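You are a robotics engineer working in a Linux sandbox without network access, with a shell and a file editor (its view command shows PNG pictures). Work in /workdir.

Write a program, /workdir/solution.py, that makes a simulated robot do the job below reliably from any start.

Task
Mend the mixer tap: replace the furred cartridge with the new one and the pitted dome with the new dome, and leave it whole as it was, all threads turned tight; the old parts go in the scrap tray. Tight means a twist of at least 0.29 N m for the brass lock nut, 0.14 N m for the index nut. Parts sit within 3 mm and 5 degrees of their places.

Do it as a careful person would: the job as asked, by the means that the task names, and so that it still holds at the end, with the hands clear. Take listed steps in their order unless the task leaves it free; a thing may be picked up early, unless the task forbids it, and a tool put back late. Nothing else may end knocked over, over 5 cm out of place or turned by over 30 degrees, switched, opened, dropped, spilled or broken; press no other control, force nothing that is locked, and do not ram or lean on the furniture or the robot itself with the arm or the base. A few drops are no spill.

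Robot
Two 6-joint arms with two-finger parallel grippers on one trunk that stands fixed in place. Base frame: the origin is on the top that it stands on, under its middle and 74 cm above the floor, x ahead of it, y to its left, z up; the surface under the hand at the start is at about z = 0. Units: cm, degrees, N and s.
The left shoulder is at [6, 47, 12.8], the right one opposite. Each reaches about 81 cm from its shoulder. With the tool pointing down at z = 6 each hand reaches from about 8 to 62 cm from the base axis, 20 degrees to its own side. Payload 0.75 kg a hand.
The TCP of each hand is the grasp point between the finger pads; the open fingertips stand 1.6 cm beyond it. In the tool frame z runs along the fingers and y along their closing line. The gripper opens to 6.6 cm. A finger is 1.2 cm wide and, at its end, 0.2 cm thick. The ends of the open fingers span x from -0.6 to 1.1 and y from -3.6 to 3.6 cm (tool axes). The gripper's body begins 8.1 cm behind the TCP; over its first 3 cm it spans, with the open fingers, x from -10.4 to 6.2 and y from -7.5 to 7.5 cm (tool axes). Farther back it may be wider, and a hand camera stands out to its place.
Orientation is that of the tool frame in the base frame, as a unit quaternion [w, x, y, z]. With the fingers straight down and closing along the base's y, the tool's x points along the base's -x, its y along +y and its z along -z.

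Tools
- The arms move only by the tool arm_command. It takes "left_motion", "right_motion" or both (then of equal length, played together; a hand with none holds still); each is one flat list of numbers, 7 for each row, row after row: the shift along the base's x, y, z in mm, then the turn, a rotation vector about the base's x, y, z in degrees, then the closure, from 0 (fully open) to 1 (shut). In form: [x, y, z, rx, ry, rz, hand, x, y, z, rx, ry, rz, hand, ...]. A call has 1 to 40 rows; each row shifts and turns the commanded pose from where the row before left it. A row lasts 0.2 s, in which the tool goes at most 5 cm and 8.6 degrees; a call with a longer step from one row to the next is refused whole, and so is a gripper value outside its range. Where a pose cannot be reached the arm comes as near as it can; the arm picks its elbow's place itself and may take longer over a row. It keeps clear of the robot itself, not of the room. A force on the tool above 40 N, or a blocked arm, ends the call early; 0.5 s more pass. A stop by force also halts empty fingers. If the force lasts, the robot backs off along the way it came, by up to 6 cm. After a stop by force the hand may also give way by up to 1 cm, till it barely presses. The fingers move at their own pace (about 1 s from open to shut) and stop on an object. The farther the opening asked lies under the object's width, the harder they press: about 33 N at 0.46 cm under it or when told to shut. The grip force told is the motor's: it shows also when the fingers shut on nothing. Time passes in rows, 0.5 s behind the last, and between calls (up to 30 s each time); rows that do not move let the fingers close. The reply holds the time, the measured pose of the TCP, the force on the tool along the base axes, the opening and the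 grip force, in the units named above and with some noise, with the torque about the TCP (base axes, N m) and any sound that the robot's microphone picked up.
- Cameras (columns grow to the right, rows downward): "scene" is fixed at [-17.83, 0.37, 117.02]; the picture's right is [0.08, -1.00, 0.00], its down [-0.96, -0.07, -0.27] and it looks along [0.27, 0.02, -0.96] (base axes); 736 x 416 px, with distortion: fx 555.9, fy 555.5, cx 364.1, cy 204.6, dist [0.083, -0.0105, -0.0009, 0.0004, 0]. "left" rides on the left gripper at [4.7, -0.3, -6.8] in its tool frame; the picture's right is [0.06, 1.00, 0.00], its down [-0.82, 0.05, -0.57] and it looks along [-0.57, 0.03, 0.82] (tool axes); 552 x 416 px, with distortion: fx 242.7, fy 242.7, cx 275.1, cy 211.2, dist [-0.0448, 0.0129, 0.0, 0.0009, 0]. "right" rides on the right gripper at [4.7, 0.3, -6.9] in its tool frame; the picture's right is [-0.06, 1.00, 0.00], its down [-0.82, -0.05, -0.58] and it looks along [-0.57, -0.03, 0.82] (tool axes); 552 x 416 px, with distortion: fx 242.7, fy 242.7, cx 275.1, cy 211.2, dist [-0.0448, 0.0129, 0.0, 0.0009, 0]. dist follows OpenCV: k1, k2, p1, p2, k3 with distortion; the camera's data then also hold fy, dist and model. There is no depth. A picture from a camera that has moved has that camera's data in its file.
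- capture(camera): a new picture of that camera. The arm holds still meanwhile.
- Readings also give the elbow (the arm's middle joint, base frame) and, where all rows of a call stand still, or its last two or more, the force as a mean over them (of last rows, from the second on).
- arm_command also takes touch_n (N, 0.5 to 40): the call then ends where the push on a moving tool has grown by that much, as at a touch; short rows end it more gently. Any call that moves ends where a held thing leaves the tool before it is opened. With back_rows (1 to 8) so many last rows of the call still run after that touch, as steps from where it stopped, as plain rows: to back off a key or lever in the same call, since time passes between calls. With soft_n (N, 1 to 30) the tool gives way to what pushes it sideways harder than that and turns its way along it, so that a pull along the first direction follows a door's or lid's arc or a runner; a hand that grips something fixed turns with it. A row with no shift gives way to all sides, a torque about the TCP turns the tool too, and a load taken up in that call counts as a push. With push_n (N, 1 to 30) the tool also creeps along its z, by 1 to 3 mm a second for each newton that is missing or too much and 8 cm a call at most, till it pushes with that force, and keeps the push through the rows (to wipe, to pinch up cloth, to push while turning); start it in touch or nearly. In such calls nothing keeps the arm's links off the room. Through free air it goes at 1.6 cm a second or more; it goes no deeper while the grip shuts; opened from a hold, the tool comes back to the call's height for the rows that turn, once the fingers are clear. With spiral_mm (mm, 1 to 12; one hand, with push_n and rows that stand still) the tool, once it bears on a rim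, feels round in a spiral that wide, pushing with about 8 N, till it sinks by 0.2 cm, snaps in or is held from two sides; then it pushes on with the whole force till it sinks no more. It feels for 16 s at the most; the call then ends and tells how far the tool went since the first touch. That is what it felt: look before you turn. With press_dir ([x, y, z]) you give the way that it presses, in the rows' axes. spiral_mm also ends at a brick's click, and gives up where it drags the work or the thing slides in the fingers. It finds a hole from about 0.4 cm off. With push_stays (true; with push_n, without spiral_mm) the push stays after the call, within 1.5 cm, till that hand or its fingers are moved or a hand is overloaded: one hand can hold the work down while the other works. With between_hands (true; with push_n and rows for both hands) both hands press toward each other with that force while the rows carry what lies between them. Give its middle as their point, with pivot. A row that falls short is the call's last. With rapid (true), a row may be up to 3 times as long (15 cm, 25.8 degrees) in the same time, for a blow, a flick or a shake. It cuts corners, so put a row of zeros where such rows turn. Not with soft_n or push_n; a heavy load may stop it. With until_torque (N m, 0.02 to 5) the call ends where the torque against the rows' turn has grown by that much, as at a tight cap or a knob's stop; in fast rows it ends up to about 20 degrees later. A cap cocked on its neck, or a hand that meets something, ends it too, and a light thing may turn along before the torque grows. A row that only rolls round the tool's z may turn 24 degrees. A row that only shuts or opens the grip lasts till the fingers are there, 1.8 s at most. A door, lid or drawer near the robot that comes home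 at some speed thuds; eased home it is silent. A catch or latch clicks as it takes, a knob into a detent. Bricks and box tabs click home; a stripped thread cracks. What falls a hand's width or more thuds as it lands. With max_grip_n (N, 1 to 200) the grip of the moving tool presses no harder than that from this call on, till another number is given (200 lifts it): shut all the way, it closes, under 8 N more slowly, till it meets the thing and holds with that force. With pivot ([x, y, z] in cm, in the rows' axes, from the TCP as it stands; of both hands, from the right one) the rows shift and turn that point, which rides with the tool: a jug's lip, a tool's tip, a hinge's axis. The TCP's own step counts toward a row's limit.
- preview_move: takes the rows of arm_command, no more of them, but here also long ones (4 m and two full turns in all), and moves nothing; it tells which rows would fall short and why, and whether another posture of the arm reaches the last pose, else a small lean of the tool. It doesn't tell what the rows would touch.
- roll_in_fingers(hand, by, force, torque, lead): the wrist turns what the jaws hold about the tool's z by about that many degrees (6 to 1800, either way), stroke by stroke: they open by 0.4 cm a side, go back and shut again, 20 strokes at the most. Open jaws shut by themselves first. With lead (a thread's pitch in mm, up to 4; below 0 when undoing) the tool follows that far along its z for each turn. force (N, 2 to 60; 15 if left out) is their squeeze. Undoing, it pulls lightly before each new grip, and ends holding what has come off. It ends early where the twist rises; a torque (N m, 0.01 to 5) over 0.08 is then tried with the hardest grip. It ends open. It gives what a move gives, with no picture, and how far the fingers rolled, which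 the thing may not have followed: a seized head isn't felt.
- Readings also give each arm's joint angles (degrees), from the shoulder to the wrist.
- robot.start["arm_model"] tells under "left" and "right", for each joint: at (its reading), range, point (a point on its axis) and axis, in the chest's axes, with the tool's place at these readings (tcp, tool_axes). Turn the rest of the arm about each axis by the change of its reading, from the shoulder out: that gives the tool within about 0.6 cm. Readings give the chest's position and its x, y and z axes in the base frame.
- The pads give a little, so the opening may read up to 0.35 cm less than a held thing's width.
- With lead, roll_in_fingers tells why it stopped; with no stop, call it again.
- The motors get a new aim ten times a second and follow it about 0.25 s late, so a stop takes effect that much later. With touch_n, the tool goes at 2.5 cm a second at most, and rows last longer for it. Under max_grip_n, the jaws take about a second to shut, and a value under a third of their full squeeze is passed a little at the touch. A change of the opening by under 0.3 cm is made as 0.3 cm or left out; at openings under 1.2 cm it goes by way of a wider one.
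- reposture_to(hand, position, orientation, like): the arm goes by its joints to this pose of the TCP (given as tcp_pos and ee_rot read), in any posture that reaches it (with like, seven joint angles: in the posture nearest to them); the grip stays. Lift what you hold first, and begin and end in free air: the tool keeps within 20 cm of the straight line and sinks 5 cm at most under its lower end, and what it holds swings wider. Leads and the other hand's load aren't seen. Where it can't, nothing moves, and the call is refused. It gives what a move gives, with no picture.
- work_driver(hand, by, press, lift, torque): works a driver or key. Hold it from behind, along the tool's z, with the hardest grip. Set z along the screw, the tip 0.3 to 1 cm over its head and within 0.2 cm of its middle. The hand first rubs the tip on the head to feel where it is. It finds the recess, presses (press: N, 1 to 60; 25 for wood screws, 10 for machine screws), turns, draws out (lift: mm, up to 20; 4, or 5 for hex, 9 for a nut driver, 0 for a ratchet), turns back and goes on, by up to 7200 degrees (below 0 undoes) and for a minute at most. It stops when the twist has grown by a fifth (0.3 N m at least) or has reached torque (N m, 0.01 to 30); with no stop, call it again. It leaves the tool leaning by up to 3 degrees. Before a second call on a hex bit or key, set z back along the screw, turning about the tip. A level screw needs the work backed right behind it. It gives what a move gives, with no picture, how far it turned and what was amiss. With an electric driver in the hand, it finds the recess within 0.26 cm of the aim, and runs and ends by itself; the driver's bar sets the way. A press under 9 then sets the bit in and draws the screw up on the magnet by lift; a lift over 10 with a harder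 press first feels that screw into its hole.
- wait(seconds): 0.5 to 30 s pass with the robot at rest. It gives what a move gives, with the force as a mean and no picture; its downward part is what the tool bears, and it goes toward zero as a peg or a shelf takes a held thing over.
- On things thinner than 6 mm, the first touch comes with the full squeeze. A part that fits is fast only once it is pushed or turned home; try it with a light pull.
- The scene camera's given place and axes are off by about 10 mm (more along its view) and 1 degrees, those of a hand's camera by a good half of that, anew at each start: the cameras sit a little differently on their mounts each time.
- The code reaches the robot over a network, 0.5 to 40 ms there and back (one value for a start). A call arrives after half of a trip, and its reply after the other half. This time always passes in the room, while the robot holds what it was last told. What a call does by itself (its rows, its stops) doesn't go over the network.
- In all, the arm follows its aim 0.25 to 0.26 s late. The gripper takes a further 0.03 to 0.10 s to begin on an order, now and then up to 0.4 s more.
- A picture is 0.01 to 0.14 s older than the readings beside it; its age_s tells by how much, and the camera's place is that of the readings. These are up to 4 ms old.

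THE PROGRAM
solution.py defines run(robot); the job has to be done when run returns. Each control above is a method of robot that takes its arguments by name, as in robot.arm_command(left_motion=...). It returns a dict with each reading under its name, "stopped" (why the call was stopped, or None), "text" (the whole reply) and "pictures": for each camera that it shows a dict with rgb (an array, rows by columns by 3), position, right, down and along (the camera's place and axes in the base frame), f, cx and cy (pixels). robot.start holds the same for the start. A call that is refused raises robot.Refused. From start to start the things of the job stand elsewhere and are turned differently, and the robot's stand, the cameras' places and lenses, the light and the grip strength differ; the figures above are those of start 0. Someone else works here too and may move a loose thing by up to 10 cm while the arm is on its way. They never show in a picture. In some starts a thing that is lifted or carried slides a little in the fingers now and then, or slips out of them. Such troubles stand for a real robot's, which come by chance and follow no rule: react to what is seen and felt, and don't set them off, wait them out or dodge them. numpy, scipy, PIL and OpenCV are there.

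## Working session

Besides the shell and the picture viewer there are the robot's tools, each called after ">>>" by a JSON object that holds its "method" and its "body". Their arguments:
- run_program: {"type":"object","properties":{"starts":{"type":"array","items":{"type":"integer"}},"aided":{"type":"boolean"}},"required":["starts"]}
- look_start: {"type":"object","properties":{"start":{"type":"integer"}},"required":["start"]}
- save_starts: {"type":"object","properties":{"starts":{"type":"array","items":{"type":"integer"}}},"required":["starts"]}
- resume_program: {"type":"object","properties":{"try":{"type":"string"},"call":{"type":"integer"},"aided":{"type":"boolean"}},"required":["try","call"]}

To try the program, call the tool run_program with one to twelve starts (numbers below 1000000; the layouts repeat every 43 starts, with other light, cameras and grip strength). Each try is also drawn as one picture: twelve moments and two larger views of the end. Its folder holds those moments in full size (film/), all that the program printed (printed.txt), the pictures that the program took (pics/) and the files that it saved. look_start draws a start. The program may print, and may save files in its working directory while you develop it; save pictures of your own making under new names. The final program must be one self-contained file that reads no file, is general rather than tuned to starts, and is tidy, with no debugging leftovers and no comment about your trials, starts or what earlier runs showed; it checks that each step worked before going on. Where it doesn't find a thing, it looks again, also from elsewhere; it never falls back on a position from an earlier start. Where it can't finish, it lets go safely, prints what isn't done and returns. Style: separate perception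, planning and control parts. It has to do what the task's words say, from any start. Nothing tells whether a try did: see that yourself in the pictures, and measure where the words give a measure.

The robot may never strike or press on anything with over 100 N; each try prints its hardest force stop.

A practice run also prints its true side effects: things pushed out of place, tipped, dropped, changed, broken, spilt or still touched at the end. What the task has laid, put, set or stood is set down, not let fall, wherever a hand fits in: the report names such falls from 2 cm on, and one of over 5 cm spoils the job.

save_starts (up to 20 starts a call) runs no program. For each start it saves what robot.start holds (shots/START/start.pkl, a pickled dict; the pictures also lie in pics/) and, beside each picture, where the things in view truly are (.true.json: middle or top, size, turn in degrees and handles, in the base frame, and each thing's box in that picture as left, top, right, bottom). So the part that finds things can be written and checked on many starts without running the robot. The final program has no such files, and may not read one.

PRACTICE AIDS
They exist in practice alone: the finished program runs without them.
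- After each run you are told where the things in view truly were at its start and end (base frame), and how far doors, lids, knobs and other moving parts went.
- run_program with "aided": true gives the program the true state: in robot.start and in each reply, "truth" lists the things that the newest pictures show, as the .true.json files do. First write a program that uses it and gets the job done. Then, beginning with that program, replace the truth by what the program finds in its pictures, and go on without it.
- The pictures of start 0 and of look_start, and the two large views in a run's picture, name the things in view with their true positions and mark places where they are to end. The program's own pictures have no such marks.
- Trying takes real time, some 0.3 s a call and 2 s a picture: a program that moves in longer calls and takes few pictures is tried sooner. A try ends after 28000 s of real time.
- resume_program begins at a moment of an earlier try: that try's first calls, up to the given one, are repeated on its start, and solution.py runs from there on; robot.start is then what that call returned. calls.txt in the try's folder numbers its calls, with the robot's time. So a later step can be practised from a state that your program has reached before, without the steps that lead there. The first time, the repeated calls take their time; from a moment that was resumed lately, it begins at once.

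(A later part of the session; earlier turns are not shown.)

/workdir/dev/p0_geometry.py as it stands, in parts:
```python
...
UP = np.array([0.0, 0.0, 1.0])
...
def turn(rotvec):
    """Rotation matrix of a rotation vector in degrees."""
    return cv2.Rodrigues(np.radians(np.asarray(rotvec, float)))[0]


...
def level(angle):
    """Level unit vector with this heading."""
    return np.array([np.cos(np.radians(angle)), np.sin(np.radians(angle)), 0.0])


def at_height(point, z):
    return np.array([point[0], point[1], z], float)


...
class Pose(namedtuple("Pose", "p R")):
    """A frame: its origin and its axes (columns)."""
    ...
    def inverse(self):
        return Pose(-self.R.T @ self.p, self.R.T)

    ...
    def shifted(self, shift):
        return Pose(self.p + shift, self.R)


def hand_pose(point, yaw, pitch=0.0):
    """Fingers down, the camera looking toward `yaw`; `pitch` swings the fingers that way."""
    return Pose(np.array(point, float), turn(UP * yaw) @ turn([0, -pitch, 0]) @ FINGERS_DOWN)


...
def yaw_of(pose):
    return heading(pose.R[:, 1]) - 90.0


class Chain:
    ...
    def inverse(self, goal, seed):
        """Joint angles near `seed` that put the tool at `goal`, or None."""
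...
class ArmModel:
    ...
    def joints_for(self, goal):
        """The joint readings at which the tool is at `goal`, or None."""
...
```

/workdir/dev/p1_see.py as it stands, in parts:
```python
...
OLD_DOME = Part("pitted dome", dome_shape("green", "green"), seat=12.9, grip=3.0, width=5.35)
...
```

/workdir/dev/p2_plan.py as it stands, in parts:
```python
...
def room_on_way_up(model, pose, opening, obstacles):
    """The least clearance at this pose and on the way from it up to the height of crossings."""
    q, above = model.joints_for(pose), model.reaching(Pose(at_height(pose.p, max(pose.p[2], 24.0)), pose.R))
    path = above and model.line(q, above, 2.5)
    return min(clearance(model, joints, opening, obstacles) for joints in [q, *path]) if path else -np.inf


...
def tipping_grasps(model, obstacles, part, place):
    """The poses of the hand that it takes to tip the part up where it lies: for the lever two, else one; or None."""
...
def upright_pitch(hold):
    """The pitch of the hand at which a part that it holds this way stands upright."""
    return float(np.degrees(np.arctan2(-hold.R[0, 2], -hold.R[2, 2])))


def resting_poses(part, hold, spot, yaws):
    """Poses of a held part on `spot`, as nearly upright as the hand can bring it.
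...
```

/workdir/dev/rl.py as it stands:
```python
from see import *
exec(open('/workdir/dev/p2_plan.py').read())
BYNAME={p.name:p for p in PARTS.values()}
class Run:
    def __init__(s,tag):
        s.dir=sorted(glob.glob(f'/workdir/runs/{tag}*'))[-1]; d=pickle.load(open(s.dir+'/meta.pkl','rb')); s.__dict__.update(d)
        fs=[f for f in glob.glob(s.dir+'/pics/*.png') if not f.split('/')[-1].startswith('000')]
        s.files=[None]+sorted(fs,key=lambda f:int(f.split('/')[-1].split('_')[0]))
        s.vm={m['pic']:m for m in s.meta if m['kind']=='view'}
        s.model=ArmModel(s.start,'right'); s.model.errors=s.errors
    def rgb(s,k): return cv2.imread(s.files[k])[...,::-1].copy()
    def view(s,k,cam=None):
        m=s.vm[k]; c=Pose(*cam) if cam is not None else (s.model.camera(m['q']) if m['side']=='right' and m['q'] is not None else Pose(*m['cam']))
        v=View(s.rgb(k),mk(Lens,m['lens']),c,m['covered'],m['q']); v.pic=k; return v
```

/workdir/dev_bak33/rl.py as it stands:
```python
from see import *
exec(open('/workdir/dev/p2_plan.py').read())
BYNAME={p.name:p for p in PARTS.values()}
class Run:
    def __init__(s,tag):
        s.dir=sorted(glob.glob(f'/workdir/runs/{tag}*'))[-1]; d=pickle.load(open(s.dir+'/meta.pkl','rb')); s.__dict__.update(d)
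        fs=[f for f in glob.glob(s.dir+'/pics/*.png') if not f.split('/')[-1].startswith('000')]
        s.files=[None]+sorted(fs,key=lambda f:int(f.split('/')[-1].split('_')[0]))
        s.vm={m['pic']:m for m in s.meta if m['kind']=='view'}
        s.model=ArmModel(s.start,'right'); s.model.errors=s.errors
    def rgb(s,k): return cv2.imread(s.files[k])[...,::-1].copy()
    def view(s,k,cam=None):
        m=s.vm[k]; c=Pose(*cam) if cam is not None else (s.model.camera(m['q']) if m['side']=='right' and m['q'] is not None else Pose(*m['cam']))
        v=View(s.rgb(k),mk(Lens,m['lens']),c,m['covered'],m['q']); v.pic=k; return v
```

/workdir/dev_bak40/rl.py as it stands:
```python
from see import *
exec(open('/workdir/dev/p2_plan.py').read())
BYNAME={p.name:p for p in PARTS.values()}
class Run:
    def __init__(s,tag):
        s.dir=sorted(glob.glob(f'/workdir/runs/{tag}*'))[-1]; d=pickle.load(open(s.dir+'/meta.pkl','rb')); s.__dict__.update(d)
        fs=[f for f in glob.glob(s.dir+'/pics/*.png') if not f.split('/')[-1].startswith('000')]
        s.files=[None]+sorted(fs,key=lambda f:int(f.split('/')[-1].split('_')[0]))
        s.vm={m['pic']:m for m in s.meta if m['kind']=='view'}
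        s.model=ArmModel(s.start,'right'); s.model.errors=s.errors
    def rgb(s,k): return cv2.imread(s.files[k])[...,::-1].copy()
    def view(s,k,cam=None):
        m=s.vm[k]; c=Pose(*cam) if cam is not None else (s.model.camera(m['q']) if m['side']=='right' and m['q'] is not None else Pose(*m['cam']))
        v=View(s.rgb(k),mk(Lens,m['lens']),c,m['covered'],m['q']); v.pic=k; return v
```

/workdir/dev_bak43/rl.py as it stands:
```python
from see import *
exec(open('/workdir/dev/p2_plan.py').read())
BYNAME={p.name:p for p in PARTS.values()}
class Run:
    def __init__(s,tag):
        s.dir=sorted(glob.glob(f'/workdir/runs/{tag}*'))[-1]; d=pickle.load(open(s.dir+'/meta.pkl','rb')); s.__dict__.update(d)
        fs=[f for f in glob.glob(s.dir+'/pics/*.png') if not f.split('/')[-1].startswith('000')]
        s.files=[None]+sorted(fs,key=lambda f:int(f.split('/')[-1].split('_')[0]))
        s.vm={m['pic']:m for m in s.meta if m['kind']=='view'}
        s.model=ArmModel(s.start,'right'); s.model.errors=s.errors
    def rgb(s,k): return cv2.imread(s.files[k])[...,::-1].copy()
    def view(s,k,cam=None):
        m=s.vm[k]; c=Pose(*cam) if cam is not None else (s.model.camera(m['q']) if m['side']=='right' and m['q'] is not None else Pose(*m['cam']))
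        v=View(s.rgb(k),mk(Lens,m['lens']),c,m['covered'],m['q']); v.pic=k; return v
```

```bash
cd /workdir/runs && for s in 0 2; do echo "=== $s"; sed -n '/SPILL\|left the fingers/,$p' 044_start$s/log.txt | grep -v "   find \|plan_put.*None" | cut -c1-200 | head -110; done
```

```text
=== 0
 180  SPILL index nut [ 17.71 -24.14   4.27]
 182  > free_hand
 185  > pick index nut
 185   > stand_up index nut
 185    > locate index nut
 185     > seek_fallen index nut [ 17.76 -24.2    0.  ]/0
 194      find_covered [23, 24, 25] [(16.4, -24.2)]
 208      find_fallen [26, 27, 28] [ 16.38 -24.19   0.  ] [ 17.13 -24.09   1.09]/side171 s0.43 all ['0.00', '0.43', '0.29'] mid [ 16.34 -23.97   1.09] [([16.2, -23.7, 1.2], 90)] 1s OK
 208    fallen_grasp 2 None
 208    fallen_grasp 10 None
 208    end_grasp [ 16.38 -23.72   2.79]/y81/t0
 208    > grip index nut [ 17.13 -24.09   1.09]/side171 [ 16.38 -23.72   2.79]/y81/t0
 223     slide [ 16.38 -23.72   2.79]/y81/t0 4.00 -> 0.04 p [ 16.35 -23.72   2.83] F [1.6 0.4 2.7]
 224     close 30.00 -> 1.51
 227    inspect -> True index nut hold [-0.46 -0.78  3.62] pitch 153.1 s0.39 TRUE [ 16.3 -23.6   3.6] tilt 90 err [ 1.    0.56 -0.45]
 227    > park
 232     > set_down [ 16.  -24.    0.8]/-90
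 236      inspect -> True index nut hold [ 0.09 -0.79  2.39] pitch 169.6 s0.65 TRUE [ 16.8 -24.5   4.5] tilt 42 err [-0.01  0.19  0.68]
 245      slide [ 17.26 -24.07   1.99]/y-270/t48 3.00 -> 0.49 p [ 17.28 -24.04   2.48] F [ 0.4 -0.3  6.8]
 248    > locate index nut
 248     > seek_fallen index nut [ 16.02 -23.96   0.8 ]/-90
 259      find_covered [32, 33, 34] [(17.0, -24.0), (5.1, -6.9)]
 273      find_fallen [35, 36, 37] [ 16.95 -24.05   0.  ] [ 16.8  -24.1   -0.01]/-0 s0.64 all ['0.64', '0.24', '0.40'] mid [ 16.8  -24.1    0.79] [([16.7, -23.8, 0.8], 0)] 1s OK
 273   plan_pick right index nut [ 16.8  -24.1   -0.01]/-0 -> [ 16.8  -24.1    1.99]/y60/t0 room 4.1
 273   > grip index nut [ 16.8  -24.1   -0.01]/-0 [ 16.8  -24.1    1.99]/y60/t0
 279    measure index nut [ 16.8  -24.1   -0.01]/-0 3.00 -> [ 16.8  -24.06  -0.06]/-0 TRUE [ 16.7 -23.8   0. ] tilt 0 err [ 0.07 -0.01 -0.06]
 285    slide [ 16.8  -24.06   1.94]/y60/t0 4.00 -> -0.00 p [ 16.75 -24.03   1.94] F [0.2 1.5 2.9]
 291    close 30.00 -> 2.23
 294   inspect -> True index nut hold [-0.16 -0.02  1.85] pitch -0.4 s0.76 TRUE [ 16.6 -24.    3.8] tilt 1 err [ 0.06  0.   -0.08]
 294  > park
 299   > set_down [ 16. -24.   0.]/-0
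 303    inspect -> True index nut hold [-0.17 -0.02  1.84] pitch -0.6 s0.73 TRUE [ 15.9 -23.7   3.6] tilt 0 err [ 0.08 -0.07 -0.06]
 312    slide [ 15.91 -24.12   0.84]/y60/t1 3.00 -> 0.91 p [ 16.12 -23.9    1.74] F [1.8 4.6 8.3]
 317    measure index nut [ 16.23 -23.77   0.  ]/-0 2.00 -> [ 16.18 -23.79  -0.04]/-0 TRUE [ 16.1 -23.5   0. ] tilt 0 err [ 0.04 -0.04 -0.04]
 317 > remove lever
 317  > detach lever
 317   > grip_on_tap lever 120.94
 324    see_on_tap lever -> [19.03 -5.29 17.32]/121 s0.56 TRUE [19.02 -4.99 17.3 ] tilt 0 err [-0.03 -0.05  0.02]
 330    slide [19.04 -5.25 19.3 ]/y-239/t0 4.00 -> -0.17 p [18.98 -5.32 19.13] F [1.1 2.8 2.6]
 334    close 30.00 -> 4.32
 341   TEXT arm_command ['heard: pop']
 341   slide [19.02 -5.25 20.89]/y-239/t0 30.00 -> -0.32 p [19.05 -5.15 21.21] F [-0.2  0.6 -4.1]
 344   inspect -> True lever hold [ 0.04 -0.    2.08] pitch 0.4 s0.60 TRUE [19.02 -4.89 21.  ] tilt 2 err [ 0.05 -0.01  0.06]
 348  SPILL lever [ 38.26 -25.29   6.41]
 350  > free_hand
 353  > pick lever
 353   > stand_up lever
 353    > locate lever
 353     > seek_fallen lever [ 38.29 -25.29   0.  ]/0
 362      find_covered [45, 46, 47] [(27.6, -30.6), (41.7, -20.5)]
 376      find_fallen [48, 49, 50] [ 41.75 -20.52   0.  ] [ 38.76 -21.53  -0.07]/18 s0.52 all ['0.52', '0.23', '0.17', '0.16'] mid [ 38.76 -21.53   1.13] [([42.0, -20.3, 1.7], 0)] 10s OK
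 376   plan_pick right lever [ 38.76 -21.53  -0.07]/18 -> [ 38.76 -21.53   1.93]/y-7/t30 room 2.4
 376   > grip lever [ 38.76 -21.53  -0.07]/18 [ 38.76 -21.53   1.93]/y-7/t30
 382    measure lever [ 38.76 -21.53  -0.07]/18 3.00 -> [ 38.67 -21.47  -0.18]/18 TRUE [ 38.7  -21.31   0.  ] tilt 0 err [-0.06  0.09 -0.18]
 388    slide [ 38.67 -21.47   1.82]/y-7/t30 4.00 -> -0.07 p [ 38.59 -21.48   1.75] F [1.2 1.2 2.9]
 393    close 30.00 -> 4.21
 396   inspect -> True lever hold [-1.02  0.02  1.72] pitch -30.8 s0.67 TRUE [ 38.58 -21.35   3.6 ] tilt 1 err [ 0.    0.07 -0.12]
 396  > park
 396   plan_put [ 40. -26.   0.] -8.27 -> [ 40. -26.   0.]/-8
 401   > set_down [ 40. -26.   0.]/-8
 405    inspect -> True lever hold [-1.04  0.02  1.71] pitch -31.3 s0.69 TRUE [ 39.99 -25.86   3.5 ] tilt 1 err [-0.01  0.13  0.03]
 415    slide [ 39.99 -26.01   1.  ]/y-33/t31 3.00 -> 0.81 p [ 40.03 -26.02   1.8 ] F [-1.4 -0.7  9.3]
 420    measure lever [ 40.04 -26.01   0.  ]/-8 2.00 -> [ 40.03 -25.99  -0.19]/-8 TRUE [ 39.99 -25.86   0.  ] tilt 0 err [ 0.    0.13 -0.19]
 420 > discard pitted dome
 420  > detach pitted dome
 420   > grip_on_tap pitted dome 72.68
 427    see_on_tap pitted dome -> [19.06 -5.21 12.86]/121 s0.60 TRUE [19.  -5.  12.9] tilt 0 err [ 0.02  0.05 -0.04]
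 434    slide [19.04 -5.25 15.9 ]/y73/t0 4.00 -> -0.12 p [19.03 -5.24 15.78] F [-0.7 -4.5 -0.8]
 435    close 30.00 -> 5.33
 441   slide [19.08 -5.2  17.29]/y73/t0 30.00 -> -0.12 p [19.04 -5.24 17.41] F [-1.6 -5.  -3.7]
 444   inspect -> True pitted dome hold [ 0.01 -0.02  2.93] pitch -0.9 s0.69 TRUE [19.  -5.1 21.3] tilt 0 err [-0.03  0.09 -0.08]
 448  SPILL pitted dome [ 23.62 -23.72   4.58]
 450  > free_hand
 453  > locate_tray
 459  > locate pitted dome
 459   > seek_fallen pitted dome [ 23.66 -23.69   0.  ]/0
 468    find_covered [60, 61, 62] [(33.0, -24.3), (8.8, -12.0)]
 482    find_fallen [63, 64, 65] [ 33.03 -24.34   0.  ] [ 32.7  -24.44   4.35]/y-180/t0 s0.62 all ['0.42', '0.30', '0.62'] mid [ 32.7  -24.44   2.15] [([32.6, -24.2, 2.2], 180)] 2s OK
 482  > pick pitted dome
 482   > stand_up pitted dome
 482    > locate pitted dome
 482     > seek_fallen pitted dome [ 32.7  -24.44   4.35]/y-180/t0
 492      find_covered [66, 67, 68] [(32.9, -24.5)]
 506      find_fallen [69, 70, 71] [ 32.85 -24.46   0.  ] [ 32.67 -24.43   4.33]/y-180/t0 s0.62 all ['0.43', '0.28', '0.62'] mid [ 32.67 -24.43   2.13] [([32.6, -24.2, 2.2], 180)] 2s OK
 506    fallen_grasp 2 [ 32.06 -24.43   3.16]/y0/t50
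 506    > grip pitted dome [ 32.67 -24.43   4.33]/y-180/t0 [ 32.06 -24.43   3.16]/y0/t50
 519     slide [ 32.06 -24.43   3.16]/y0/t50 4.00 -> 0.03 p [ 32.11 -24.47   3.2 ] F [ 0.3 -0.3 -0.1]
 520     close 30.00 -> 5.33
 523    inspect -> True pitted dome hold [-1.16  0.01 -0.45] pitch -131.1 s0.91 TRUE [ 32.7 -24.5   4. ] tilt 180 err [-0.17  0.18  4.37]
 523    > park
 523     !! TROUBLE in park there is no room to put the pitted dome down p [ 32.17 -24.57   7.19] w 5.33
 523  > free_hand
 523   > park
 523    !! TROUBLE in park there is no room to put the pitted dome down p [ 32.17 -24.57   7.19] w 5.33
 523  > free_hand
 523   > park
 523    !! TROUBLE in park there is no room to put the pitted dome down p [ 32.17 -24.57   7.19] w 5.33
 523  > free_hand
 523   > park
 523    !! TROUBLE in park there is no room to put the pitted dome down p [ 32.17 -24.57   7.19] w 5.33
 523 > free_hand
 523  > park
 523   !! TROUBLE in park there is no room to put the pitted dome down p [ 32.17 -24.57   7.19] w 5.33
 535 slide [ 32.17 -24.57  -2.18]/y-1/t50 3.00 -> 5.41 p [ 32.3  -24.37   3.23] F [-0.2  0.1 13.1]
 540 END t 807.9 real 828 cpu 82 mem 229
=== 2
 282    !! TROUBLE in set_down the part left the fingers p [ 36.19 -14.97   9.74] w 0.0
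 282  > free_hand
 287  > pick index nut
 287   > stand_up index nut
 287    > locate index nut
 287     > seek_fallen index nut [ 36.11 -15.06   0.  ]/0
 296      find_covered [37, 38, 39] [(33.3, -17.2)]
 310      find_fallen [40, 41, 42] [ 33.33 -17.25   0.  ] [ 33.32 -17.3    1.5 ]/y-180/t0 s0.59 all ['0.00', '0.17', '0.59'] mid [ 33.32 -17.3    0.7 ] [([33.2, -17.5, 0.8], 180)] 1s OK
 310    fallen_grasp 2 [ 33.91 -16.71   1.86]/y45/t40
 310    > grip index nut [ 33.32 -17.3    1.5 ]/y-180/t0 [ 33.91 -16.71   1.86]/y45/t40
 320     slide [ 33.91 -16.71   1.86]/y45/t40 4.00 -> -0.05 p [ 33.93 -16.75   1.81] F [ 1.3 -0.6  2. ]
 321     close 30.00 -> 2.26
 322    TEXT arm_command ['stopped in row 7 (right hand): the held thing left the tool; the commanded pose is now the measured one']
 322    !! TROUBLE in stand_up the part left the fingers p [ 33.82 -16.91   4.1 ] w 0.0
 322  > free_hand
 327  > pick index nut
 327   > stand_up index nut
 327    > locate index nut
 327     > seek_fallen index nut [ 33.2  -17.47   0.  ]/0
 336      find_covered [43, 44, 45] [(33.0, -17.3)]
 350      find_fallen [46, 47, 48] [ 33.01 -17.27   0.  ] [ 32.91 -17.27   1.5 ]/y-180/t0 s0.60 all ['0.00', '0.21', '0.60'] mid [ 32.91 -17.27   0.7 ] [([32.8, -17.5, 0.8], 180)] 1s OK
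 350    fallen_grasp 2 [ 33.5  -16.68   1.86]/y45/t40
 350    > grip index nut [ 32.91 -17.27   1.5 ]/y-180/t0 [ 33.5  -16.68   1.86]/y45/t40
 361     slide [ 33.5  -16.68   1.86]/y45/t40 4.00 -> -0.02 p [ 33.51 -16.66   1.84] F [1.  1.3 2.4]
 362     close 30.00 -> 2.26
 365    inspect -> True index nut hold [ 0.32 -0.03  1.15] pitch 145.2 s0.61 TRUE [ 32.8 -17.5   3.6] tilt 179 err [ 0.07 -0.03  1.16]
 365    > park
 365     !! TROUBLE in park there is no room to put the index nut down p [ 33.5  -16.65   5.42] w 2.26
 365  > free_hand
 365   > park
 365    !! TROUBLE in park there is no room to put the index nut down p [ 33.5  -16.65   5.42] w 2.26
 365 > free_hand
 365  > park
 365   !! TROUBLE in park there is no room to put the index nut down p [ 33.5  -16.65   5.42] w 2.26
 375 slide [ 33.5  -16.65  -0.33]/y45/t41 3.00 -> 2.14 p [ 33.66 -16.51   1.8 ] F [4.9 4.4 7.8]
 381 END t 546.8 real 618 cpu 92 mem 230
```

```bash
cd /workdir/dev && grep -m3 "plan_put.*None" /workdir/runs/044_start0/log.txt; cat > t14.py <<'EOF'
from rl import *
R=Run('044_start0'); m=R.model
obs=np.array([[100,100,0.]])
for reach in (25,30,35,40,45):
  p=at_height(m.chain.shoulder,2.2)+level(50)*reach
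  for yaw,pitch in ((50,50),(50,-40),(230,-40),(230,50),(110,-40),(140,-40),(140,50)):
    P=hand_pose(p,yaw,pitch); q=m.joints_for(P)
    print(reach,yaw,pitch,None if q is None else (q.round(),m.joints_for(P.shifted(UP*5)) is not None,round(room_on_way_up(m,P,6,obs),1)))
hold=Pose(np.array([-1.16,0.01,-0.45]),(hand_pose([0,0,0],0,50).inverse()@Pose(np.zeros(3),turn([180,0,0]))).R); print(upright_pitch(hold))
for pl in resting_poses(OLD_DOME,hold,np.array([30,-25,0.]),range(0,360,30)):
    h=pl@hold.inverse(); print(pl.R[:,2].round(2),round(yaw_of(h)),h.R[:,2].round(2),m.joints_for(h) is not None,tipping_grasps(m,obs,OLD_DOME,pl) is not None)
EOF
python3 t14.py
```

```text
 227     plan_put [ 16. -24.   0.] None -> [ 16.  -24.    0.8]/-90
 294   plan_put [ 16. -24.   0.] None -> [ 16. -24.   0.]/-0
 523     plan_put [ 26. -24.   0.] None -> None
25 50 50 None
25 50 -40 (array([ 48.,  21., 113.,   5.,  86.,  -5.]), True, np.float64(1.9))
25 230 -40 None
25 230 50 None
25 110 -40 (array([ 68.,  15., 124., -21.,  76., -31.]), True, np.float64(1.9))
25 140 -40 (array([ 75.,   8., 135., -35.,  64., -41.]), True, np.float64(1.9))
25 140 50 (array([  17.,   14.,  133.,   48.,   71., -156.]), True, np.float64(1.9))
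30 50 50 None
30 50 -40 (array([ 48.,  28., 100.,   5.,  92.,  -5.]), True, np.float64(1.9))
30 230 -40 None
30 230 50 None
30 110 -40 (array([ 65.,  22., 113., -22.,  79., -34.]), True, np.float64(1.9))
30 140 -40 (array([ 71.,  14., 125., -36.,  66., -46.]), True, np.float64(1.9))
30 140 50 (array([  21.,   20.,  123.,   50.,   73., -150.]), True, np.float64(1.9))
35 50 50 None
35 50 -40 (array([48., 36., 86.,  5., 98., -5.]), True, np.float64(1.9))
35 230 -40 None
35 230 50 None
35 110 -40 (array([ 63.,  28., 100., -23.,  83., -38.]), True, np.float64(1.9))
35 140 -40 (array([ 68.,  21., 114., -36.,  68., -50.]), True, np.float64(1.9))
35 140 50 (array([  25.,   25.,  113.,   51.,   75., -145.]), True, np.float64(1.9))
40 50 50 None
40 50 -40 (array([ 48.,  45.,  69.,   5., 107.,  -5.]), True, np.float64(1.9))
40 230 -40 None
40 230 50 None
40 110 -40 (array([ 62.,  36.,  86., -23.,  88., -42.]), True, np.float64(1.9))
40 140 -40 (array([ 66.,  27., 103., -36.,  71., -55.]), True, np.float64(1.9))
40 140 50 (array([  27.,   31.,  101.,   52.,   77., -139.]), True, np.float64(1.9))
45 50 50 None
45 50 -40 (array([ 48.,  57.,  45.,   5., 118.,  -5.]), False, np.float64(1.9))
45 230 -40 None
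45 230 50 None
45 110 -40 (array([ 60.,  45.,  70., -24.,  95., -47.]), True, np.float64(1.9))
45 140 -40 (array([ 64.,  34.,  89., -36.,  74., -61.]), True, np.float64(1.9))
45 140 50 (array([  29.,   38.,   88.,   52.,   80., -133.]), True, np.float64(1.9))
-130.0
[-0.  1.  0.] -90 [-0.    0.64 -0.77] True True
[-0.5   0.87  0.  ] -60 [-0.32  0.56 -0.77] True True
[-0.87  0.5   0.  ] -30 [-0.56  0.32 -0.77] True True
[-1.  0.  0.] 0 [-0.64 -0.   -0.77] True True
[-0.87 -0.5   0.  ] 30 [-0.56 -0.32 -0.77] True True
[-0.5  -0.87  0.  ] 60 [-0.32 -0.56 -0.77] True True
[-0. -1.  0.] 90 [-0.   -0.64 -0.77] True True
[ 0.5  -0.87  0.  ] -240 [ 0.32 -0.56 -0.77] True True
[ 0.87 -0.5   0.  ] -210 [ 0.56 -0.32 -0.77] True True
[ 1. -0.  0.] -180 [ 0.64 -0.   -0.77] True True
[0.87 0.5  0.  ] -150 [ 0.56  0.32 -0.77] True True
[0.5  0.87 0.  ] -120 [ 0.32  0.56 -0.77] True True
```

```bash
cd /workdir/runs && for s in 3 25; do echo "=== $s"; sed -n '/SPILL/,$p' 044_start$s/log.txt | grep -v "   find \|plan_put.*> None\| > stand_up\|> locate\|> free_hand" | cut -c1-200 | head -75; done
```

```text
=== 3
 185  SPILL index nut [ 17.67 -22.61   4.05]
 190  > pick index nut
 190     > seek_fallen index nut [ 17.71 -22.6    0.  ]/0
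 199      find_covered [23, 24, 25] [(18.6, -30.9)]
 208      find_covered [26, 27, 28] [(18.2, -30.9)]
 217      find_covered [29, 30, 31] [(16.0, 8.7), (12.8, 8.0), (20.0, 13.6)]
 239      find_covered [35, 36] [(-0.0, -31.5), (-2.6, -29.8), (-2.2, -27.5)]
 251      find_covered [38, 39] [(9.3, -48.8), (18.8, -30.8)]
 251      > seek_standing index nut [ 17.71 -22.6    0.  ]/0
 326     !! TROUBLE in locate the index nut is not to be seen p [ 26.01 -13.55  24.09] w 4.87
 328  > pick index nut
 328     > seek_fallen index nut [ 17.71 -22.6    0.  ]/0
 338      find_covered [63, 64, 65] [(18.7, -30.8)]
 352      find_fallen [66, 67, 68] [ 18.65 -30.84   0.  ] [ 19.4  -30.6    1.14]/side-163 s0.51 all ['0.00', '0.51', '0.30'] mid [ 18.63 -30.83   1.14] [([18.6, -30.9, 1.2], 90)] 1s OK
 352    fallen_grasp 2 None
 352    fallen_grasp 10 None
 352    end_grasp [ 18.56 -30.59   2.84]/y-253/t0
 352    > grip index nut [ 19.4  -30.6    1.14]/side-163 [ 18.56 -30.59   2.84]/y-253/t0
 362     slide [ 18.56 -30.59   2.84]/y-253/t0 4.00 -> -0.00 p [ 18.63 -30.54   2.84] F [0.2 0.5 3.3]
 364     close 30.00 -> 1.54
 367    inspect -> True index nut hold [ 0.02 -0.77  2.19] pitch -74.3 s0.50 TRUE [ 18.6 -30.9   3.7] tilt 89 err [0.76 0.4  0.79]
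 367    > park
 367     plan_put [ 16. -23.   0.] None -> [ 16.  -23.    0.8]/135
 372     > set_down [ 16.  -23.    0.8]/135
 375      TEXT arm_command ["right hand out of reach, approached as far as the arm can: row 2 (row 2: the arm would meet the robot's body; short by 0.4 cm and 8.0 degrees)"]
 375      !! TROUBLE in set_down the arm was stopped on its way p [ 14.97 -23.87   9.68] w 1.51
 375   > park
 375    plan_put [  7. -19.   0.] None -> [  7.  -19.    0.8]/-105
 380    > set_down [  7.  -19.    0.8]/-105
 384     inspect -> True index nut hold [ 0.35 -0.76  2.18] pitch -74.2 s0.63 TRUE [  6.5 -19.2   3.5] tilt 42 err [ 0.43 -0.09  0.8 ]
 393     slide [  8.16 -18.94   1.82]/y74/t48 3.00 -> 0.80 p [  8.26 -18.75   2.62] F [ 2.  -1.1  9.2]
 398  > pick index nut
 398     > seek_fallen index nut [  7.1  -18.78   0.8 ]/-105
 407      find_covered [73, 74, 75] [(0.0, -31.7), (-2.3, -27.6), (7.4, -18.9), (10.3, -3.7)]
 421      find_fallen [76, 77, 78] [  7.4 -18.9   0. ] [  7.41 -18.91  -0.07]/0 s0.72 all ['0.72', '0.41', '0.49'] mid [  7.41 -18.91   0.73] [([7.4, -19.0, 0.8], 0)] 1s OK
 421   plan_pick right index nut [  7.41 -18.91  -0.07]/0 -> [  7.41 -18.91   1.93]/y-255/t0 room 2.6
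 421   > grip index nut [  7.41 -18.91  -0.07]/0 [  7.41 -18.91   1.93]/y-255/t0
 427    measure index nut [  7.41 -18.91  -0.07]/0 3.00 -> [  7.42 -18.93  -0.06]/0 TRUE [  7.4 -19.    0. ] tilt 0 err [ 0.11 -0.04 -0.06]
 435    slide [  7.42 -18.93   1.94]/y-255/t0 4.00 -> -0.08 p [  7.35 -19.03   1.86] F [-0.6  3.6  0.2]
 438    close 30.00 -> 2.21
 441   inspect -> True index nut hold [-0.03  0.    1.86] pitch -0.1 s0.78 TRUE [  7.4 -19.1   3.9] tilt 0 err [ 0.02  0.01 -0.06]
 441  > park
 441   plan_put [  7. -19.   0.] None -> [  7. -19.   0.]/0
 446   > set_down [  7. -19.   0.]/0
 450    inspect -> True index nut hold [-0.02 -0.    1.85] pitch -0.2 s0.78 TRUE [  6.8 -19.1   3.5] tilt 1 err [ 0.13 -0.02 -0.  ]
 459    slide [  7.   -19.01   0.85]/y-255/t0 3.00 -> 0.75 p [  7.02 -19.07   1.61] F [ 0.3 -1.5 13.9]
 464    measure index nut [  7.02 -19.06   0.  ]/0 2.00 -> [  7.02 -19.07  -0.01]/-0 TRUE [  7.  -19.1   0. ] tilt 0 err [ 0.12 -0.09 -0.01]
 464 > remove lever
 464  > detach lever
 464   > grip_on_tap lever 119.21
 471    see_on_tap lever -> [18.88 -4.91 17.24]/120 s0.64 TRUE [19.02 -4.99 17.3 ] tilt 0 err [-0.05 -0.04 -0.06]
 477    slide [18.91 -4.89 19.3 ]/y-241/t0 4.00 -> -0.03 p [18.98 -4.86 19.27] F [-0.2  1.1  2.6]
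 481    close 30.00 -> 4.32
 484   TEXT arm_command ['heard: pop']
 486   slide [18.86 -4.86 20.73]/y-241/t0 30.00 -> 0.01 p [18.84 -4.87 20.72] F [ 0.3  0.9 -3. ]
 489   inspect -> True lever hold [ 0.1  -0.    1.89] pitch 0.5 s0.67 TRUE [19.02 -5.09 21.1 ] tilt 0 err [ 0.01 -0.    0.12]
 494  SPILL lever [ 42.78 -18.41   6.56]
 499  > pick lever
 499     > seek_fallen lever [ 42.79 -18.43   0.  ]/0
 508      find_covered [86, 87, 88] [(38.7, -19.5), (44.1, -4.5)]
 522      find_fallen [89, 90, 91] [ 38.73 -19.55   0.  ] [ 41.59 -17.74   0.02]/-146 s0.49 all ['0.49', '0.22', '0.16', '0.17'] mid [ 41.59 -17.74   1.22] [([38.7, -19.8, 1.7], 0)] 11s OK
 522   plan_pick right lever [ 41.59 -17.74   0.02]/-146 -> [ 41.59 -17.74   2.02]/y59/t0 room 3.5
 522   > grip lever [ 41.59 -17.74   0.02]/-146 [ 41.59 -17.74   2.02]/y59/t0
 528    measure lever [ 41.59 -17.74   0.02]/-146 3.00 -> [ 41.57 -17.79   0.07]/-147 TRUE [ 41.56 -17.87   0.  ] tilt 0 err [ 0.1  -0.03  0.07]
 536    slide [ 41.57 -17.79   2.07]/y59/t0 4.00 -> 0.01 p [ 41.5  -17.79   2.08] F [-0.1  0.2  0.9]
 539    close 30.00 -> 4.32
 542   inspect -> True lever hold [ 0.07 -0.01  2.03] pitch 0.5 s0.61 TRUE [ 41.56 -17.97   3.8 ] tilt 0 err [0.01 0.05 0.  ]
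 542  > park
 542   plan_put [ 49. -56.   0.] -91.81 -> [ 49. -56.   0.]/-92
 547   plan_put [ 48. -32.   0.] 59.67 -> [ 48. -32.   0.]/60
 550   plan_put [ 50. -42.   0.] 46.50 -> [ 50. -42.   0.]/46
 553   !! TROUBLE in park there is no room to put the lever down p [ 49.35 -56.41  24.3 ] w 4.32
 553   > park
 553    plan_put [ 21. -26.   0.] 94.49 -> [ 21. -26.   0.]/94
 557    plan_put [ 13. -19.   0.] -4.01 -> [ 13. -19.   0.]/-4
=== 25
 167  SPILL index nut [ 44.22 -22.4    4.14]
 172  > pick index nut
 172     > seek_fallen index nut [ 44.22 -22.39   0.  ]/0
 182      find_covered [23, 24, 25] [(44.3, -23.7)]
 196      find_fallen [26, 27, 28] [ 44.33 -23.68   0.  ] [ 44.33 -22.83   1.01]/side-99 s0.50 all ['0.00', '0.50', '0.25'] mid [ 44.2  -23.62   1.01] [([44.4, -23.4, 1.2], 90)] 1s OK
 196    fallen_grasp 2 None
 196    fallen_grasp 10 None
 196    end_grasp [ 44.45 -23.66   2.71]/y-9/t0
 196    > grip index nut [ 44.33 -22.83   1.01]/side-99 [ 44.45 -23.66   2.71]/y-9/t0
 205     slide [ 44.45 -23.66   2.71]/y-9/t0 4.00 -> 0.01 p [ 44.44 -23.53   2.71] F [1.4 0.6 3. ]
 211     close 30.00 -> 1.52
 214    inspect -> True index nut hold [0.33 0.76 1.45] pitch 117.1 s0.36 TRUE [ 44.6 -23.3   3.7] tilt 90 err [-0.01  0.78  1.61]
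 214    > park
 214     plan_put [ 44. -24.   0.] None -> [ 44.  -24.    0.8]/15
 219     > set_down [ 44.  -24.    0.8]/15
 223      inspect -> True index nut hold [0.19 0.76 1.8 ] pitch 89.5 s0.40 TRUE [ 44.1 -24.3   2.9] tilt 42 err [-0.01  0.41  0.84]
 233      slide [ 43.96 -23.16   1.58]/y15/t48 3.00 -> 0.69 p [ 44.06 -22.97   2.27] F [-1.2 -0.4  7.3]
 236     > seek_fallen index nut [ 44.1  -23.81   0.8 ]/15
 247      find_covered [32, 33, 34] [(44.2, -23.3)]
 261      find_fallen [35, 36, 37] [ 44.2 -23.3   0. ] [ 44.05 -23.26  -0.21]/-0 s0.72 all ['0.72', '0.28', '0.40'] mid [ 44.05 -23.26   0.59] [([44.2, -23.0, 0.8], 0)] 1s OK
 261   plan_pick right index nut [ 44.05 -23.26  -0.21]/-0 -> [ 44.05 -23.26   1.79]/y30/t0 room 4.6
 261   > grip index nut [ 44.05 -23.26  -0.21]/-0 [ 44.05 -23.26   1.79]/y30/t0
 267    measure index nut [ 44.05 -23.26  -0.21]/-0 3.00 -> None
 267    !! TROUBLE in grip the index nut is not where it was p [ 44.06 -23.11   5.42] w 4.04
 270  > pick index nut
 270     > seek_fallen index nut [ 44.05 -23.26  -0.21]/-0
 279      find_covered [39, 40, 41] [(44.4, -32.2)]
 293      find_fallen [42, 43, 44] [ 44.35 -32.2    0.  ] [ 44.11 -32.08  -0.24]/0 s0.70 all ['0.70', '0.22', '0.42'] mid [ 44.11 -32.08   0.56] [([44.3, -31.8, 0.8], 0)] 1s OK
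 293   plan_pick right index nut [ 44.11 -32.08  -0.24]/0 -> [ 44.11 -32.08   1.76]/y15/t0 room 5.6
 293   > grip index nut [ 44.11 -32.08  -0.24]/0 [ 44.11 -32.08   1.76]/y15/t0
 299    measure index nut [ 44.11 -32.08  -0.24]/0 3.00 -> [ 44.12 -32.03  -0.21]/0 TRUE [ 44.3 -31.8   0. ] tilt 0 err [-0.13  0.01 -0.21]
 305    slide [ 44.12 -32.03   1.79]/y15/t0 4.00 -> -0.14 p [ 44.03 -31.96   1.64] F [-1.8 -0.6  0.5]
 314    close 30.00 -> 2.20
 317   inspect -> True index nut hold [-0.09 -0.01  1.73] pitch -0.4 s0.77 TRUE [ 44.3 -31.9   3.8] tilt 0 err [-0.09  0.02 -0.19]
 317  > park
 317   plan_put [ 44. -24.   0.] None -> [ 44. -24.   0.]/15
 322   > set_down [ 44. -24.   0.]/15
 326    inspect -> True index nut hold [-0.1  -0.01  1.74] pitch -0.7 s0.75 TRUE [ 44.  -23.9   3.4] tilt 0 err [-0.14 -0.01 -0.17]
 335    slide [ 43.92 -24.03   0.74]/y30/t1 3.00 -> 0.85 p [ 43.97 -23.97   1.59] F [2.5 1.1 8.8]
 340    measure index nut [ 44.06 -23.93   0.  ]/15 2.00 -> [ 43.98 -24.    -0.12]/15 TRUE [ 44.2 -23.8   0. ] tilt 0 err [-0.18  0.03 -0.12]
 340 > remove lever
 340  > detach lever
 340   > grip_on_tap lever 119.91
 347    see_on_tap lever -> [28.95 -5.27 17.25]/121 s0.64 TRUE [29.02 -4.99 17.3 ] tilt 0 err [-0.03 -0.04 -0.05]
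 358    slide [28.95 -5.24 19.3 ]/y-240/t0 4.00 -> -0.04 p [28.95 -5.32 19.26] F [-2.5 -5.  -1. ]
 361    close 30.00 -> 4.32
 364   TEXT arm_command ['heard: pop']
 367   slide [28.92 -5.26 20.67]/y-240/t0 30.00 -> 0.02 p [28.92 -5.37 20.65] F [-3.8 -7.3 -4.7]
 370   inspect -> True lever hold [ 0.02 -0.02  1.84] pitch -0.2 s0.63 TRUE [28.82 -5.29 21.2 ] tilt 0 err [ 0.01 -0.04  0.02]
 374  SPILL lever [ 45.49 -32.38   6.59]
 379  > pick lever
 379     > seek_fallen lever [ 45.45 -32.39   0.  ]/0
 388      find_covered [52, 53, 54] [(47.6, -34.3)]
 402      find_fallen [55, 56, 57] [ 47.56 -34.26   0.  ] [ 44.58 -32.58  -0.34]/-30 s0.60 all ['0.60', '0.25', '0.17', '0.15'] mid [ 44.58 -32.58   0.86] [([47.7, -34.0, 1.7], 0)] 11s OK
 402   plan_pick right lever [ 44.58 -32.58  -0.34]/-30 -> [ 44.58 -32.58   1.66]/y-30/t0 room 2.5
 402   > grip lever [ 44.58 -32.58  -0.34]/-30 [ 44.58 -32.58   1.66]/y-30/t0
 408    measure lever [ 44.58 -32.58  -0.34]/-30 3.00 -> None
 408    !! TROUBLE in grip the lever is not where it was p [ 44.54 -32.62   5.16] w 6.0
 411  > pick lever
 411     > seek_fallen lever [ 44.58 -32.58  -0.34]/-30
 422      find_covered [59, 60, 61] [(49.0, -35.2), (44.2, -32.6)]
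 436      find_fallen [62, 63, 64] [ 44.23 -32.59   0.  ] [ 44.63 -32.57  -0.29]/-29 s0.56 all ['0.56', '0.31', '0.18', '0.13'] mid [ 44.63 -32.57   0.91] [([47.7, -34.0, 1.7], 0)] 10s OK
 436   plan_pick right lever [ 44.63 -32.57  -0.29]/-29 -> [ 44.63 -32.57   1.71]/y-29/t0 room 2.5
 436   > grip lever [ 44.63 -32.57  -0.29]/-29 [ 44.63 -32.57   1.71]/y-29/t0
 442    measure lever [ 44.63 -32.57  -0.29]/-29 3.00 -> [ 44.89 -32.81  -0.62]/-30 TRUE [ 44.71 -32.27   0.  ] tilt 0 err [ 0.22 -0.3  -0.62]
 446    measure lever [ 44.89 -32.81  -0.29]/-30 3.00 -> None
 446    !! TROUBLE in grip the lever is not where it was p [ 44.89 -32.73   4.93] w 6.0
 449  > pick lever
 449     > seek_fallen lever [ 44.63 -32.57  -0.29]/-29
 458      find_covered [67, 68, 69] [(47.7, -34.5)]
 472      find_fallen [70, 71, 72] [ 47.69 -34.47   0.  ] [ 44.57 -32.58  -0.31]/-29 s0.60 all ['0.60', '0.24', '0.17', '0.16'] mid [ 44.57 -32.58   0.89] [([47.7, -34.0, 1.7], 0)] 10s OK
 472   plan_pick right lever [ 44.57 -32.58  -0.31]/-29 -> [ 44.57 -32.58   1.69]/y-29/t0 room 2.5
 472   > grip lever [ 44.57 -32.58  -0.31]/-29 [ 44.57 -32.58   1.69]/y-29/t0
 478    measure lever [ 44.57 -32.58  -0.31]/-29 3.00 -> None
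 478    !! TROUBLE in grip the lever is not where it was p [ 44.68 -32.53   5.43] w 6.0
```

```bash
cd /workdir/runs && for s in 21; do echo "=== $s"; sed -n '/SPILL/,$p' 044_start$s/log.txt | grep -v "   find \|plan_put.*> None\| > stand_up\|> locate\|> free_hand" | cut -c1-200 | head -12; done;  for s in 14 9 10; do echo "=== $s"; sed -n '/SPILL/,/SPILL pitted/p' 044_start$s/log.txt | grep -E "SPILL|find_fallen|end_grasp|set_down|TROUBLE|inspect|plan_put" | cut -c1-200 | head -50; done
```

```text
=== 21
 181  SPILL index nut [ 13.48 -20.24   4.23]
 186  > pick index nut
 186     > seek_fallen index nut [ 13.44 -20.27   0.  ]/0
 195      find_covered [23, 24, 25] [(4.8, -31.5), (15.1, -10.6), (13.0, -6.4)]
 209      find_fallen [26, 27, 28] [ 15.11 -10.64   0.  ] [ 15.12 -11.16   1.12]/side54 s0.29 all ['0.00', '0.29', '0.23'] mid [ 15.59 -10.51   1.12] [([15.4, -10.9, 1.2], 90)] 1s OK
 209    fallen_grasp 2 None
 209    fallen_grasp 10 None
 209    end_grasp None
 209    !! TROUBLE in stand_up the index nut has fallen over and can't be stood up p [ 15.54 -10.48  12.5 ] w 4.87
 213  > pick index nut
 213     > seek_fallen index nut [ 15.12 -11.16   1.12]/side54
 222      find_covered [29, 30, 31] [(15.2, -10.8), (30.1, 1.2), (29.9, 3.2), (22.8, 6.3), (24.6, 6.5)]
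=== 14
 184  SPILL index nut [ 37.49 -14.28   4.16]
 213      find_fallen [26, 27, 28] [ 36.51 -14.44   0.  ] [ 37.25 -14.55   0.97]/side-168 s0.53 all ['0.00', '0.53', '0.32'] mid [ 36.47 -14.72   0.97] [([36.7, -14.7, 1.2], 90)] 1s OK
 213    end_grasp [ 36.42 -14.48   2.67]/y-258/t0
 228    inspect -> True index nut hold [ 0.33 -0.75  1.34] pitch -2.3 s0.49 TRUE [ 36.7 -14.6   3.8] tilt 90 err [ 0.55 -0.06  1.84]
 228     plan_put [ 36. -15.   0.] None -> [ 36.  -15.    0.8]/-135
 233     > set_down [ 36.  -15.    0.8]/-135
 237      inspect -> True index nut hold [ 0.31 -0.76  1.38] pitch -2.5 s0.48 TRUE [ 35.8 -14.4   3.1] tilt 43 err [ 0.04 -0.74  1.03]
 276      find_fallen [35, 36, 37] [ 36.79 -15.1    0.  ] [ 36.6  -15.08  -0.21]/-0 s0.71 all ['0.71', '0.25', '0.47'] mid [ 36.6  -15.08   0.59] [([36.8, -15.0, 0.8], 0)] 1s OK
 294   inspect -> True index nut hold [ 0.07 -0.    1.78] pitch -0.0 s0.82 TRUE [ 36.8 -15.    3.9] tilt 0 err [-0.2  -0.04 -0.13]
 294   plan_put [ 36. -15.   0.] None -> [ 36. -15.   0.]/-0
 299   > set_down [ 36. -15.   0.]/-0
 303    inspect -> True index nut hold [ 0.07 -0.01  1.78] pitch -0.1 s0.77 TRUE [ 36.  -14.9   3.3] tilt 1 err [-0.23 -0.07 -0.1 ]
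 353   inspect -> True lever hold [-0.09  0.01  2.16] pitch -0.5 s0.66 TRUE [23.92  0.01 21.2 ] tilt 2 err [ 0.04 -0.03  0.11]
 357  SPILL lever [ 41.44 -20.92   6.7 ]
 387      find_fallen [48, 49, 50] [ 40.71 -23.44   0.  ] [ 40.02 -20.13  -0.29]/-79 s0.39 all ['0.39', '0.26', '0.21', '0.19'] mid [ 40.02 -20.13   0.91] [([40.9, -23.4, 1.7], 0)] 10s OK
 408   inspect -> True lever hold [-0.11 -0.    2.04] pitch -0.4 s0.58 TRUE [ 40.24 -20.01   3.7 ] tilt 0 err [-0.32 -0.11 -0.24]
 408   plan_put [ 43. -22.   0.] -5.94 -> None
 408   plan_put [ 47. -31.   0.] -18.67 -> None
 408   plan_put [ 45. -40.   0.] -29.81 -> None
 408   plan_put [ 31. -50.   0.] -46.82 -> None
 408   plan_put [ 40. -48.   0.] -41.67 -> None
 408   plan_put [ 22. -19.   0.] 20.28 -> None
 408   plan_put [ 50. -48.   0.] -41.29 -> None
 408   plan_put [ 37. -57.   0.] -57.87 -> None
 408   plan_put [ 46. -56.   0.] -52.67 -> None
 408   plan_put [ 29. -19.   0.] 130.62 -> [ 29. -19.   0.]/131
 413   !! TROUBLE in park there is no room to put the lever down p [ 38.34 -29.62  24.17] w 4.29
 413    plan_put [ 7. -9.  0.] 48.51 -> None
 413    plan_put [ 19. -25.   0.] 139.45 -> [ 19. -25.   0.]/139
 416    > set_down [ 19. -25.   0.]/139
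 420     inspect -> True lever hold [-0.08 -0.01  1.97] pitch -0.3 s0.59 TRUE [ 19.08 -25.17   3.8 ] tilt 1 err [-0.31  0.11 -0.08]
 458      find_fallen [60, 61, 62] [ 16.61 -22.88   0.  ] [ 19.1  -25.02  -0.13]/140 s0.49 all ['0.49', '0.29', '0.21', '0.24'] mid [ 19.1  -25.02   1.07] [([16.7, -22.8, 1.7], 0)] 10s OK
 477   inspect -> True lever hold [-0.15 -0.    1.81] pitch -2.9 s0.60 TRUE [ 19.24 -25.02   3.8 ] tilt 0 err [-0.13 -0.02 -0.25]
 477   plan_put [ 19. -25.   0.] 139.45 -> [ 19. -25.   0.]/139
 482   > set_down [ 19. -25.   0.]/139
 486    inspect -> True lever hold [-0.15 -0.01  1.77] pitch -3.4 s0.61 TRUE [ 19.14 -25.22   3.8 ] tilt 3 err [-0.17  0.02 -0.07]
 531   inspect -> True pitted dome hold [-0.19  0.02  2.98] pitch -0.9 s0.76 TRUE [24.  -0.1 21.2] tilt 0 err [0.01 0.02 0.01]
 535  SPILL pitted dome [12.86 -0.89  7.23]
=== 9
 188  SPILL index nut [20.76 -6.57  4.14]
 216      find_fallen [26, 27, 28] [19.6  -6.69  0.  ] [20.26 -6.6   1.16]/side-167 s0.56 all ['0.00', '0.56', '0.32'] mid [19.48 -6.78  1.16] [([19.6, -7.0, 1.2], 90)] 1s OK
 216    end_grasp [19.42 -6.54  2.86]/y-257/t0
 236    inspect -> True index nut hold [-0.05 -0.76  2.06] pitch -54.2 s0.45 TRUE [19.6 -6.8  3.9] tilt 90 err [0.69 0.15 1.  ]
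 236     plan_put [19. -7.  0.] None -> [19.  -7.   0.8]/150
 241     > set_down [19.  -7.   0.8]/150
 246      inspect -> True index nut hold [ 0.08 -0.78  1.52] pitch -43.5 s0.45 TRUE [18.9 -6.9  3.6] tilt 42 err [-0.41 -0.74  0.95]
 283      find_fallen [35, 36, 37] [19.36 -6.84  0.  ] [19.16 -7.02 -0.03]/-0 s0.68 all ['0.68', '0.22', '0.52'] mid [19.16 -7.02  0.77] [([19.2, -7.2, 0.8], 0)] 1s OK
 303   inspect -> True index nut hold [ 0.05 -0.02  1.85] pitch -0.4 s0.80 TRUE [19.3 -6.7  4.3] tilt 1 err [ 0.01 -0.24 -0.02]
 303   plan_put [19. -7.  0.] None -> [19. -7.  0.]/0
 308   > set_down [19. -7.  0.]/0
 312    inspect -> True index nut hold [ 0.06 -0.01  1.84] pitch -0.5 s0.78 TRUE [19.  -7.2  3.6] tilt 1 err [ 0.01 -0.22 -0.05]
 354   inspect -> True lever hold [0.01 0.   1.94] pitch 0.1 s0.61 TRUE [33.93 -5.19 20.9 ] tilt 2 err [0.05 0.07 0.13]
 358  SPILL lever [ 14.   -16.36   6.76]
 387      find_fallen [48, 49, 50] [ 10.5  -13.37   0.  ] [ 13.76 -13.81   0.  ]/174 s0.48 all ['0.48', '0.25', '0.21', '0.20'] mid [ 13.76 -13.81   1.2 ] [([10.3, -13.5, 1.7], 0)] 10s OK
 406   inspect -> True lever hold [-0.02 -0.02  1.94] pitch 0.3 s0.59 TRUE [ 13.72 -14.12   3.8 ] tilt 1 err [ 0.03 -0.39 -0.09]
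 406   plan_put [ 13. -18.   0.] 116.45 -> [ 13. -18.   0.]/116
 411   plan_put [ 44. -23.   0.] -7.72 -> [ 44. -23.   0.]/-8
 415   plan_put [ 34. -53.   0.] -52.10 -> [ 34. -53.   0.]/-52
 418   plan_put [ 50. -50.   0.] 36.10 -> [ 50. -50.   0.]/36
 421   plan_put [ 22. -21.   0.] 98.41 -> [ 22. -21.   0.]/98
 424   plan_put [ 43. -56.   0.] -53.67 -> [ 43. -56.   0.]/-54
 427   > set_down [ 43. -56.   0.]/-54
 431    inspect -> True lever hold [-0.   -0.02  1.83] pitch -0.3 s0.65 TRUE [ 42.32 -56.64   3.5 ] tilt 1 err [ 0.67  0.07 -0.  ]
 469   inspect -> True pitted dome hold [ 0.02 -0.    2.96] pitch -0.8 s0.75 TRUE [33.9 -5.1 21.2] tilt 1 err [ 0.05 -0.01 -0.02]
 473  SPILL pitted dome [ 6.56 -9.77  4.64]
=== 10
 185  SPILL index nut [ 11.42 -10.85   3.99]
 213      find_fallen [26, 27, 28] [ 12.9  -10.17   0.  ] [ 12.78 -10.25  -0.06]/-0 s0.67 all ['0.67', '0.23', '0.53'] mid [ 12.78 -10.25   0.74] [([12.7, -10.2, 0.8], 0)] 1s OK
 236   !! TROUBLE in pick the part left the fingers p [ 12.73 -10.03   5.93] w 0.0
 264      find_fallen [33, 34, 35] [12.8 -9.9  0. ] [12.74 -9.95 -0.07]/-0 s0.69 all ['0.69', '0.22', '0.52'] mid [12.74 -9.95  0.73] [([12.7, -9.9, 0.8], 0)] 1s OK
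 283   inspect -> True index nut hold [ 0.13 -0.    1.96] pitch -0.1 s0.76 TRUE [12.7 -9.8  3.8] tilt 0 err [-0.06  0.03  0.04]
 283   plan_put [ 10. -12.   0.] None -> [ 10. -12.   0.]/60
 288   > set_down [ 10. -12.   0.]/60
 292    inspect -> True index nut hold [ 0.13 -0.    2.09] pitch -0.1 s0.72 TRUE [  9.8 -12.    3.3] tilt 1 err [-0.1   0.03 -0.03]
 338   inspect -> True lever hold [0.32 0.03 2.74] pitch 14.7 s0.49 TRUE [23.98  0.14 18.  ] tilt 15 err [ 0.1  -0.28  2.32]
 342  SPILL lever [ 38.61 -13.91   6.46]
 370      find_fallen [46, 47, 48] [ 37.21 -18.43   0.  ] [ 38.54 -15.55  -0.09]/-109 s0.52 all ['0.52', '0.27', '0.19', '0.27'] mid [ 38.54 -15.55   1.11] [([37.3, -18.6, 1.7], 0)] 11s OK
 387   inspect -> True lever hold [-0.11  0.    1.9 ] pitch -0.2 s0.55 TRUE [ 38.48 -15.36   3.7 ] tilt 0 err [-0.15 -0.16  0.08]
 387   plan_put [ 36. -14.   0.] 7.73 -> [ 36. -14.   0.]/8
 392   > set_down [ 36. -14.   0.]/8
 396    inspect -> True lever hold [-0.11  0.02  1.88] pitch -0.2 s0.64 TRUE [ 35.78 -13.92   3.4 ] tilt 1 err [-0.07 -0.11  0.1 ]
 433   inspect -> True pitted dome hold [-0.04 -0.02  2.84] pitch -0.9 s0.76 TRUE [24.   0.  21.4] tilt 0 err [ 0.    0.06 -0.03]
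 437  SPILL pitted dome [ 17.07 -16.78   4.83]
```

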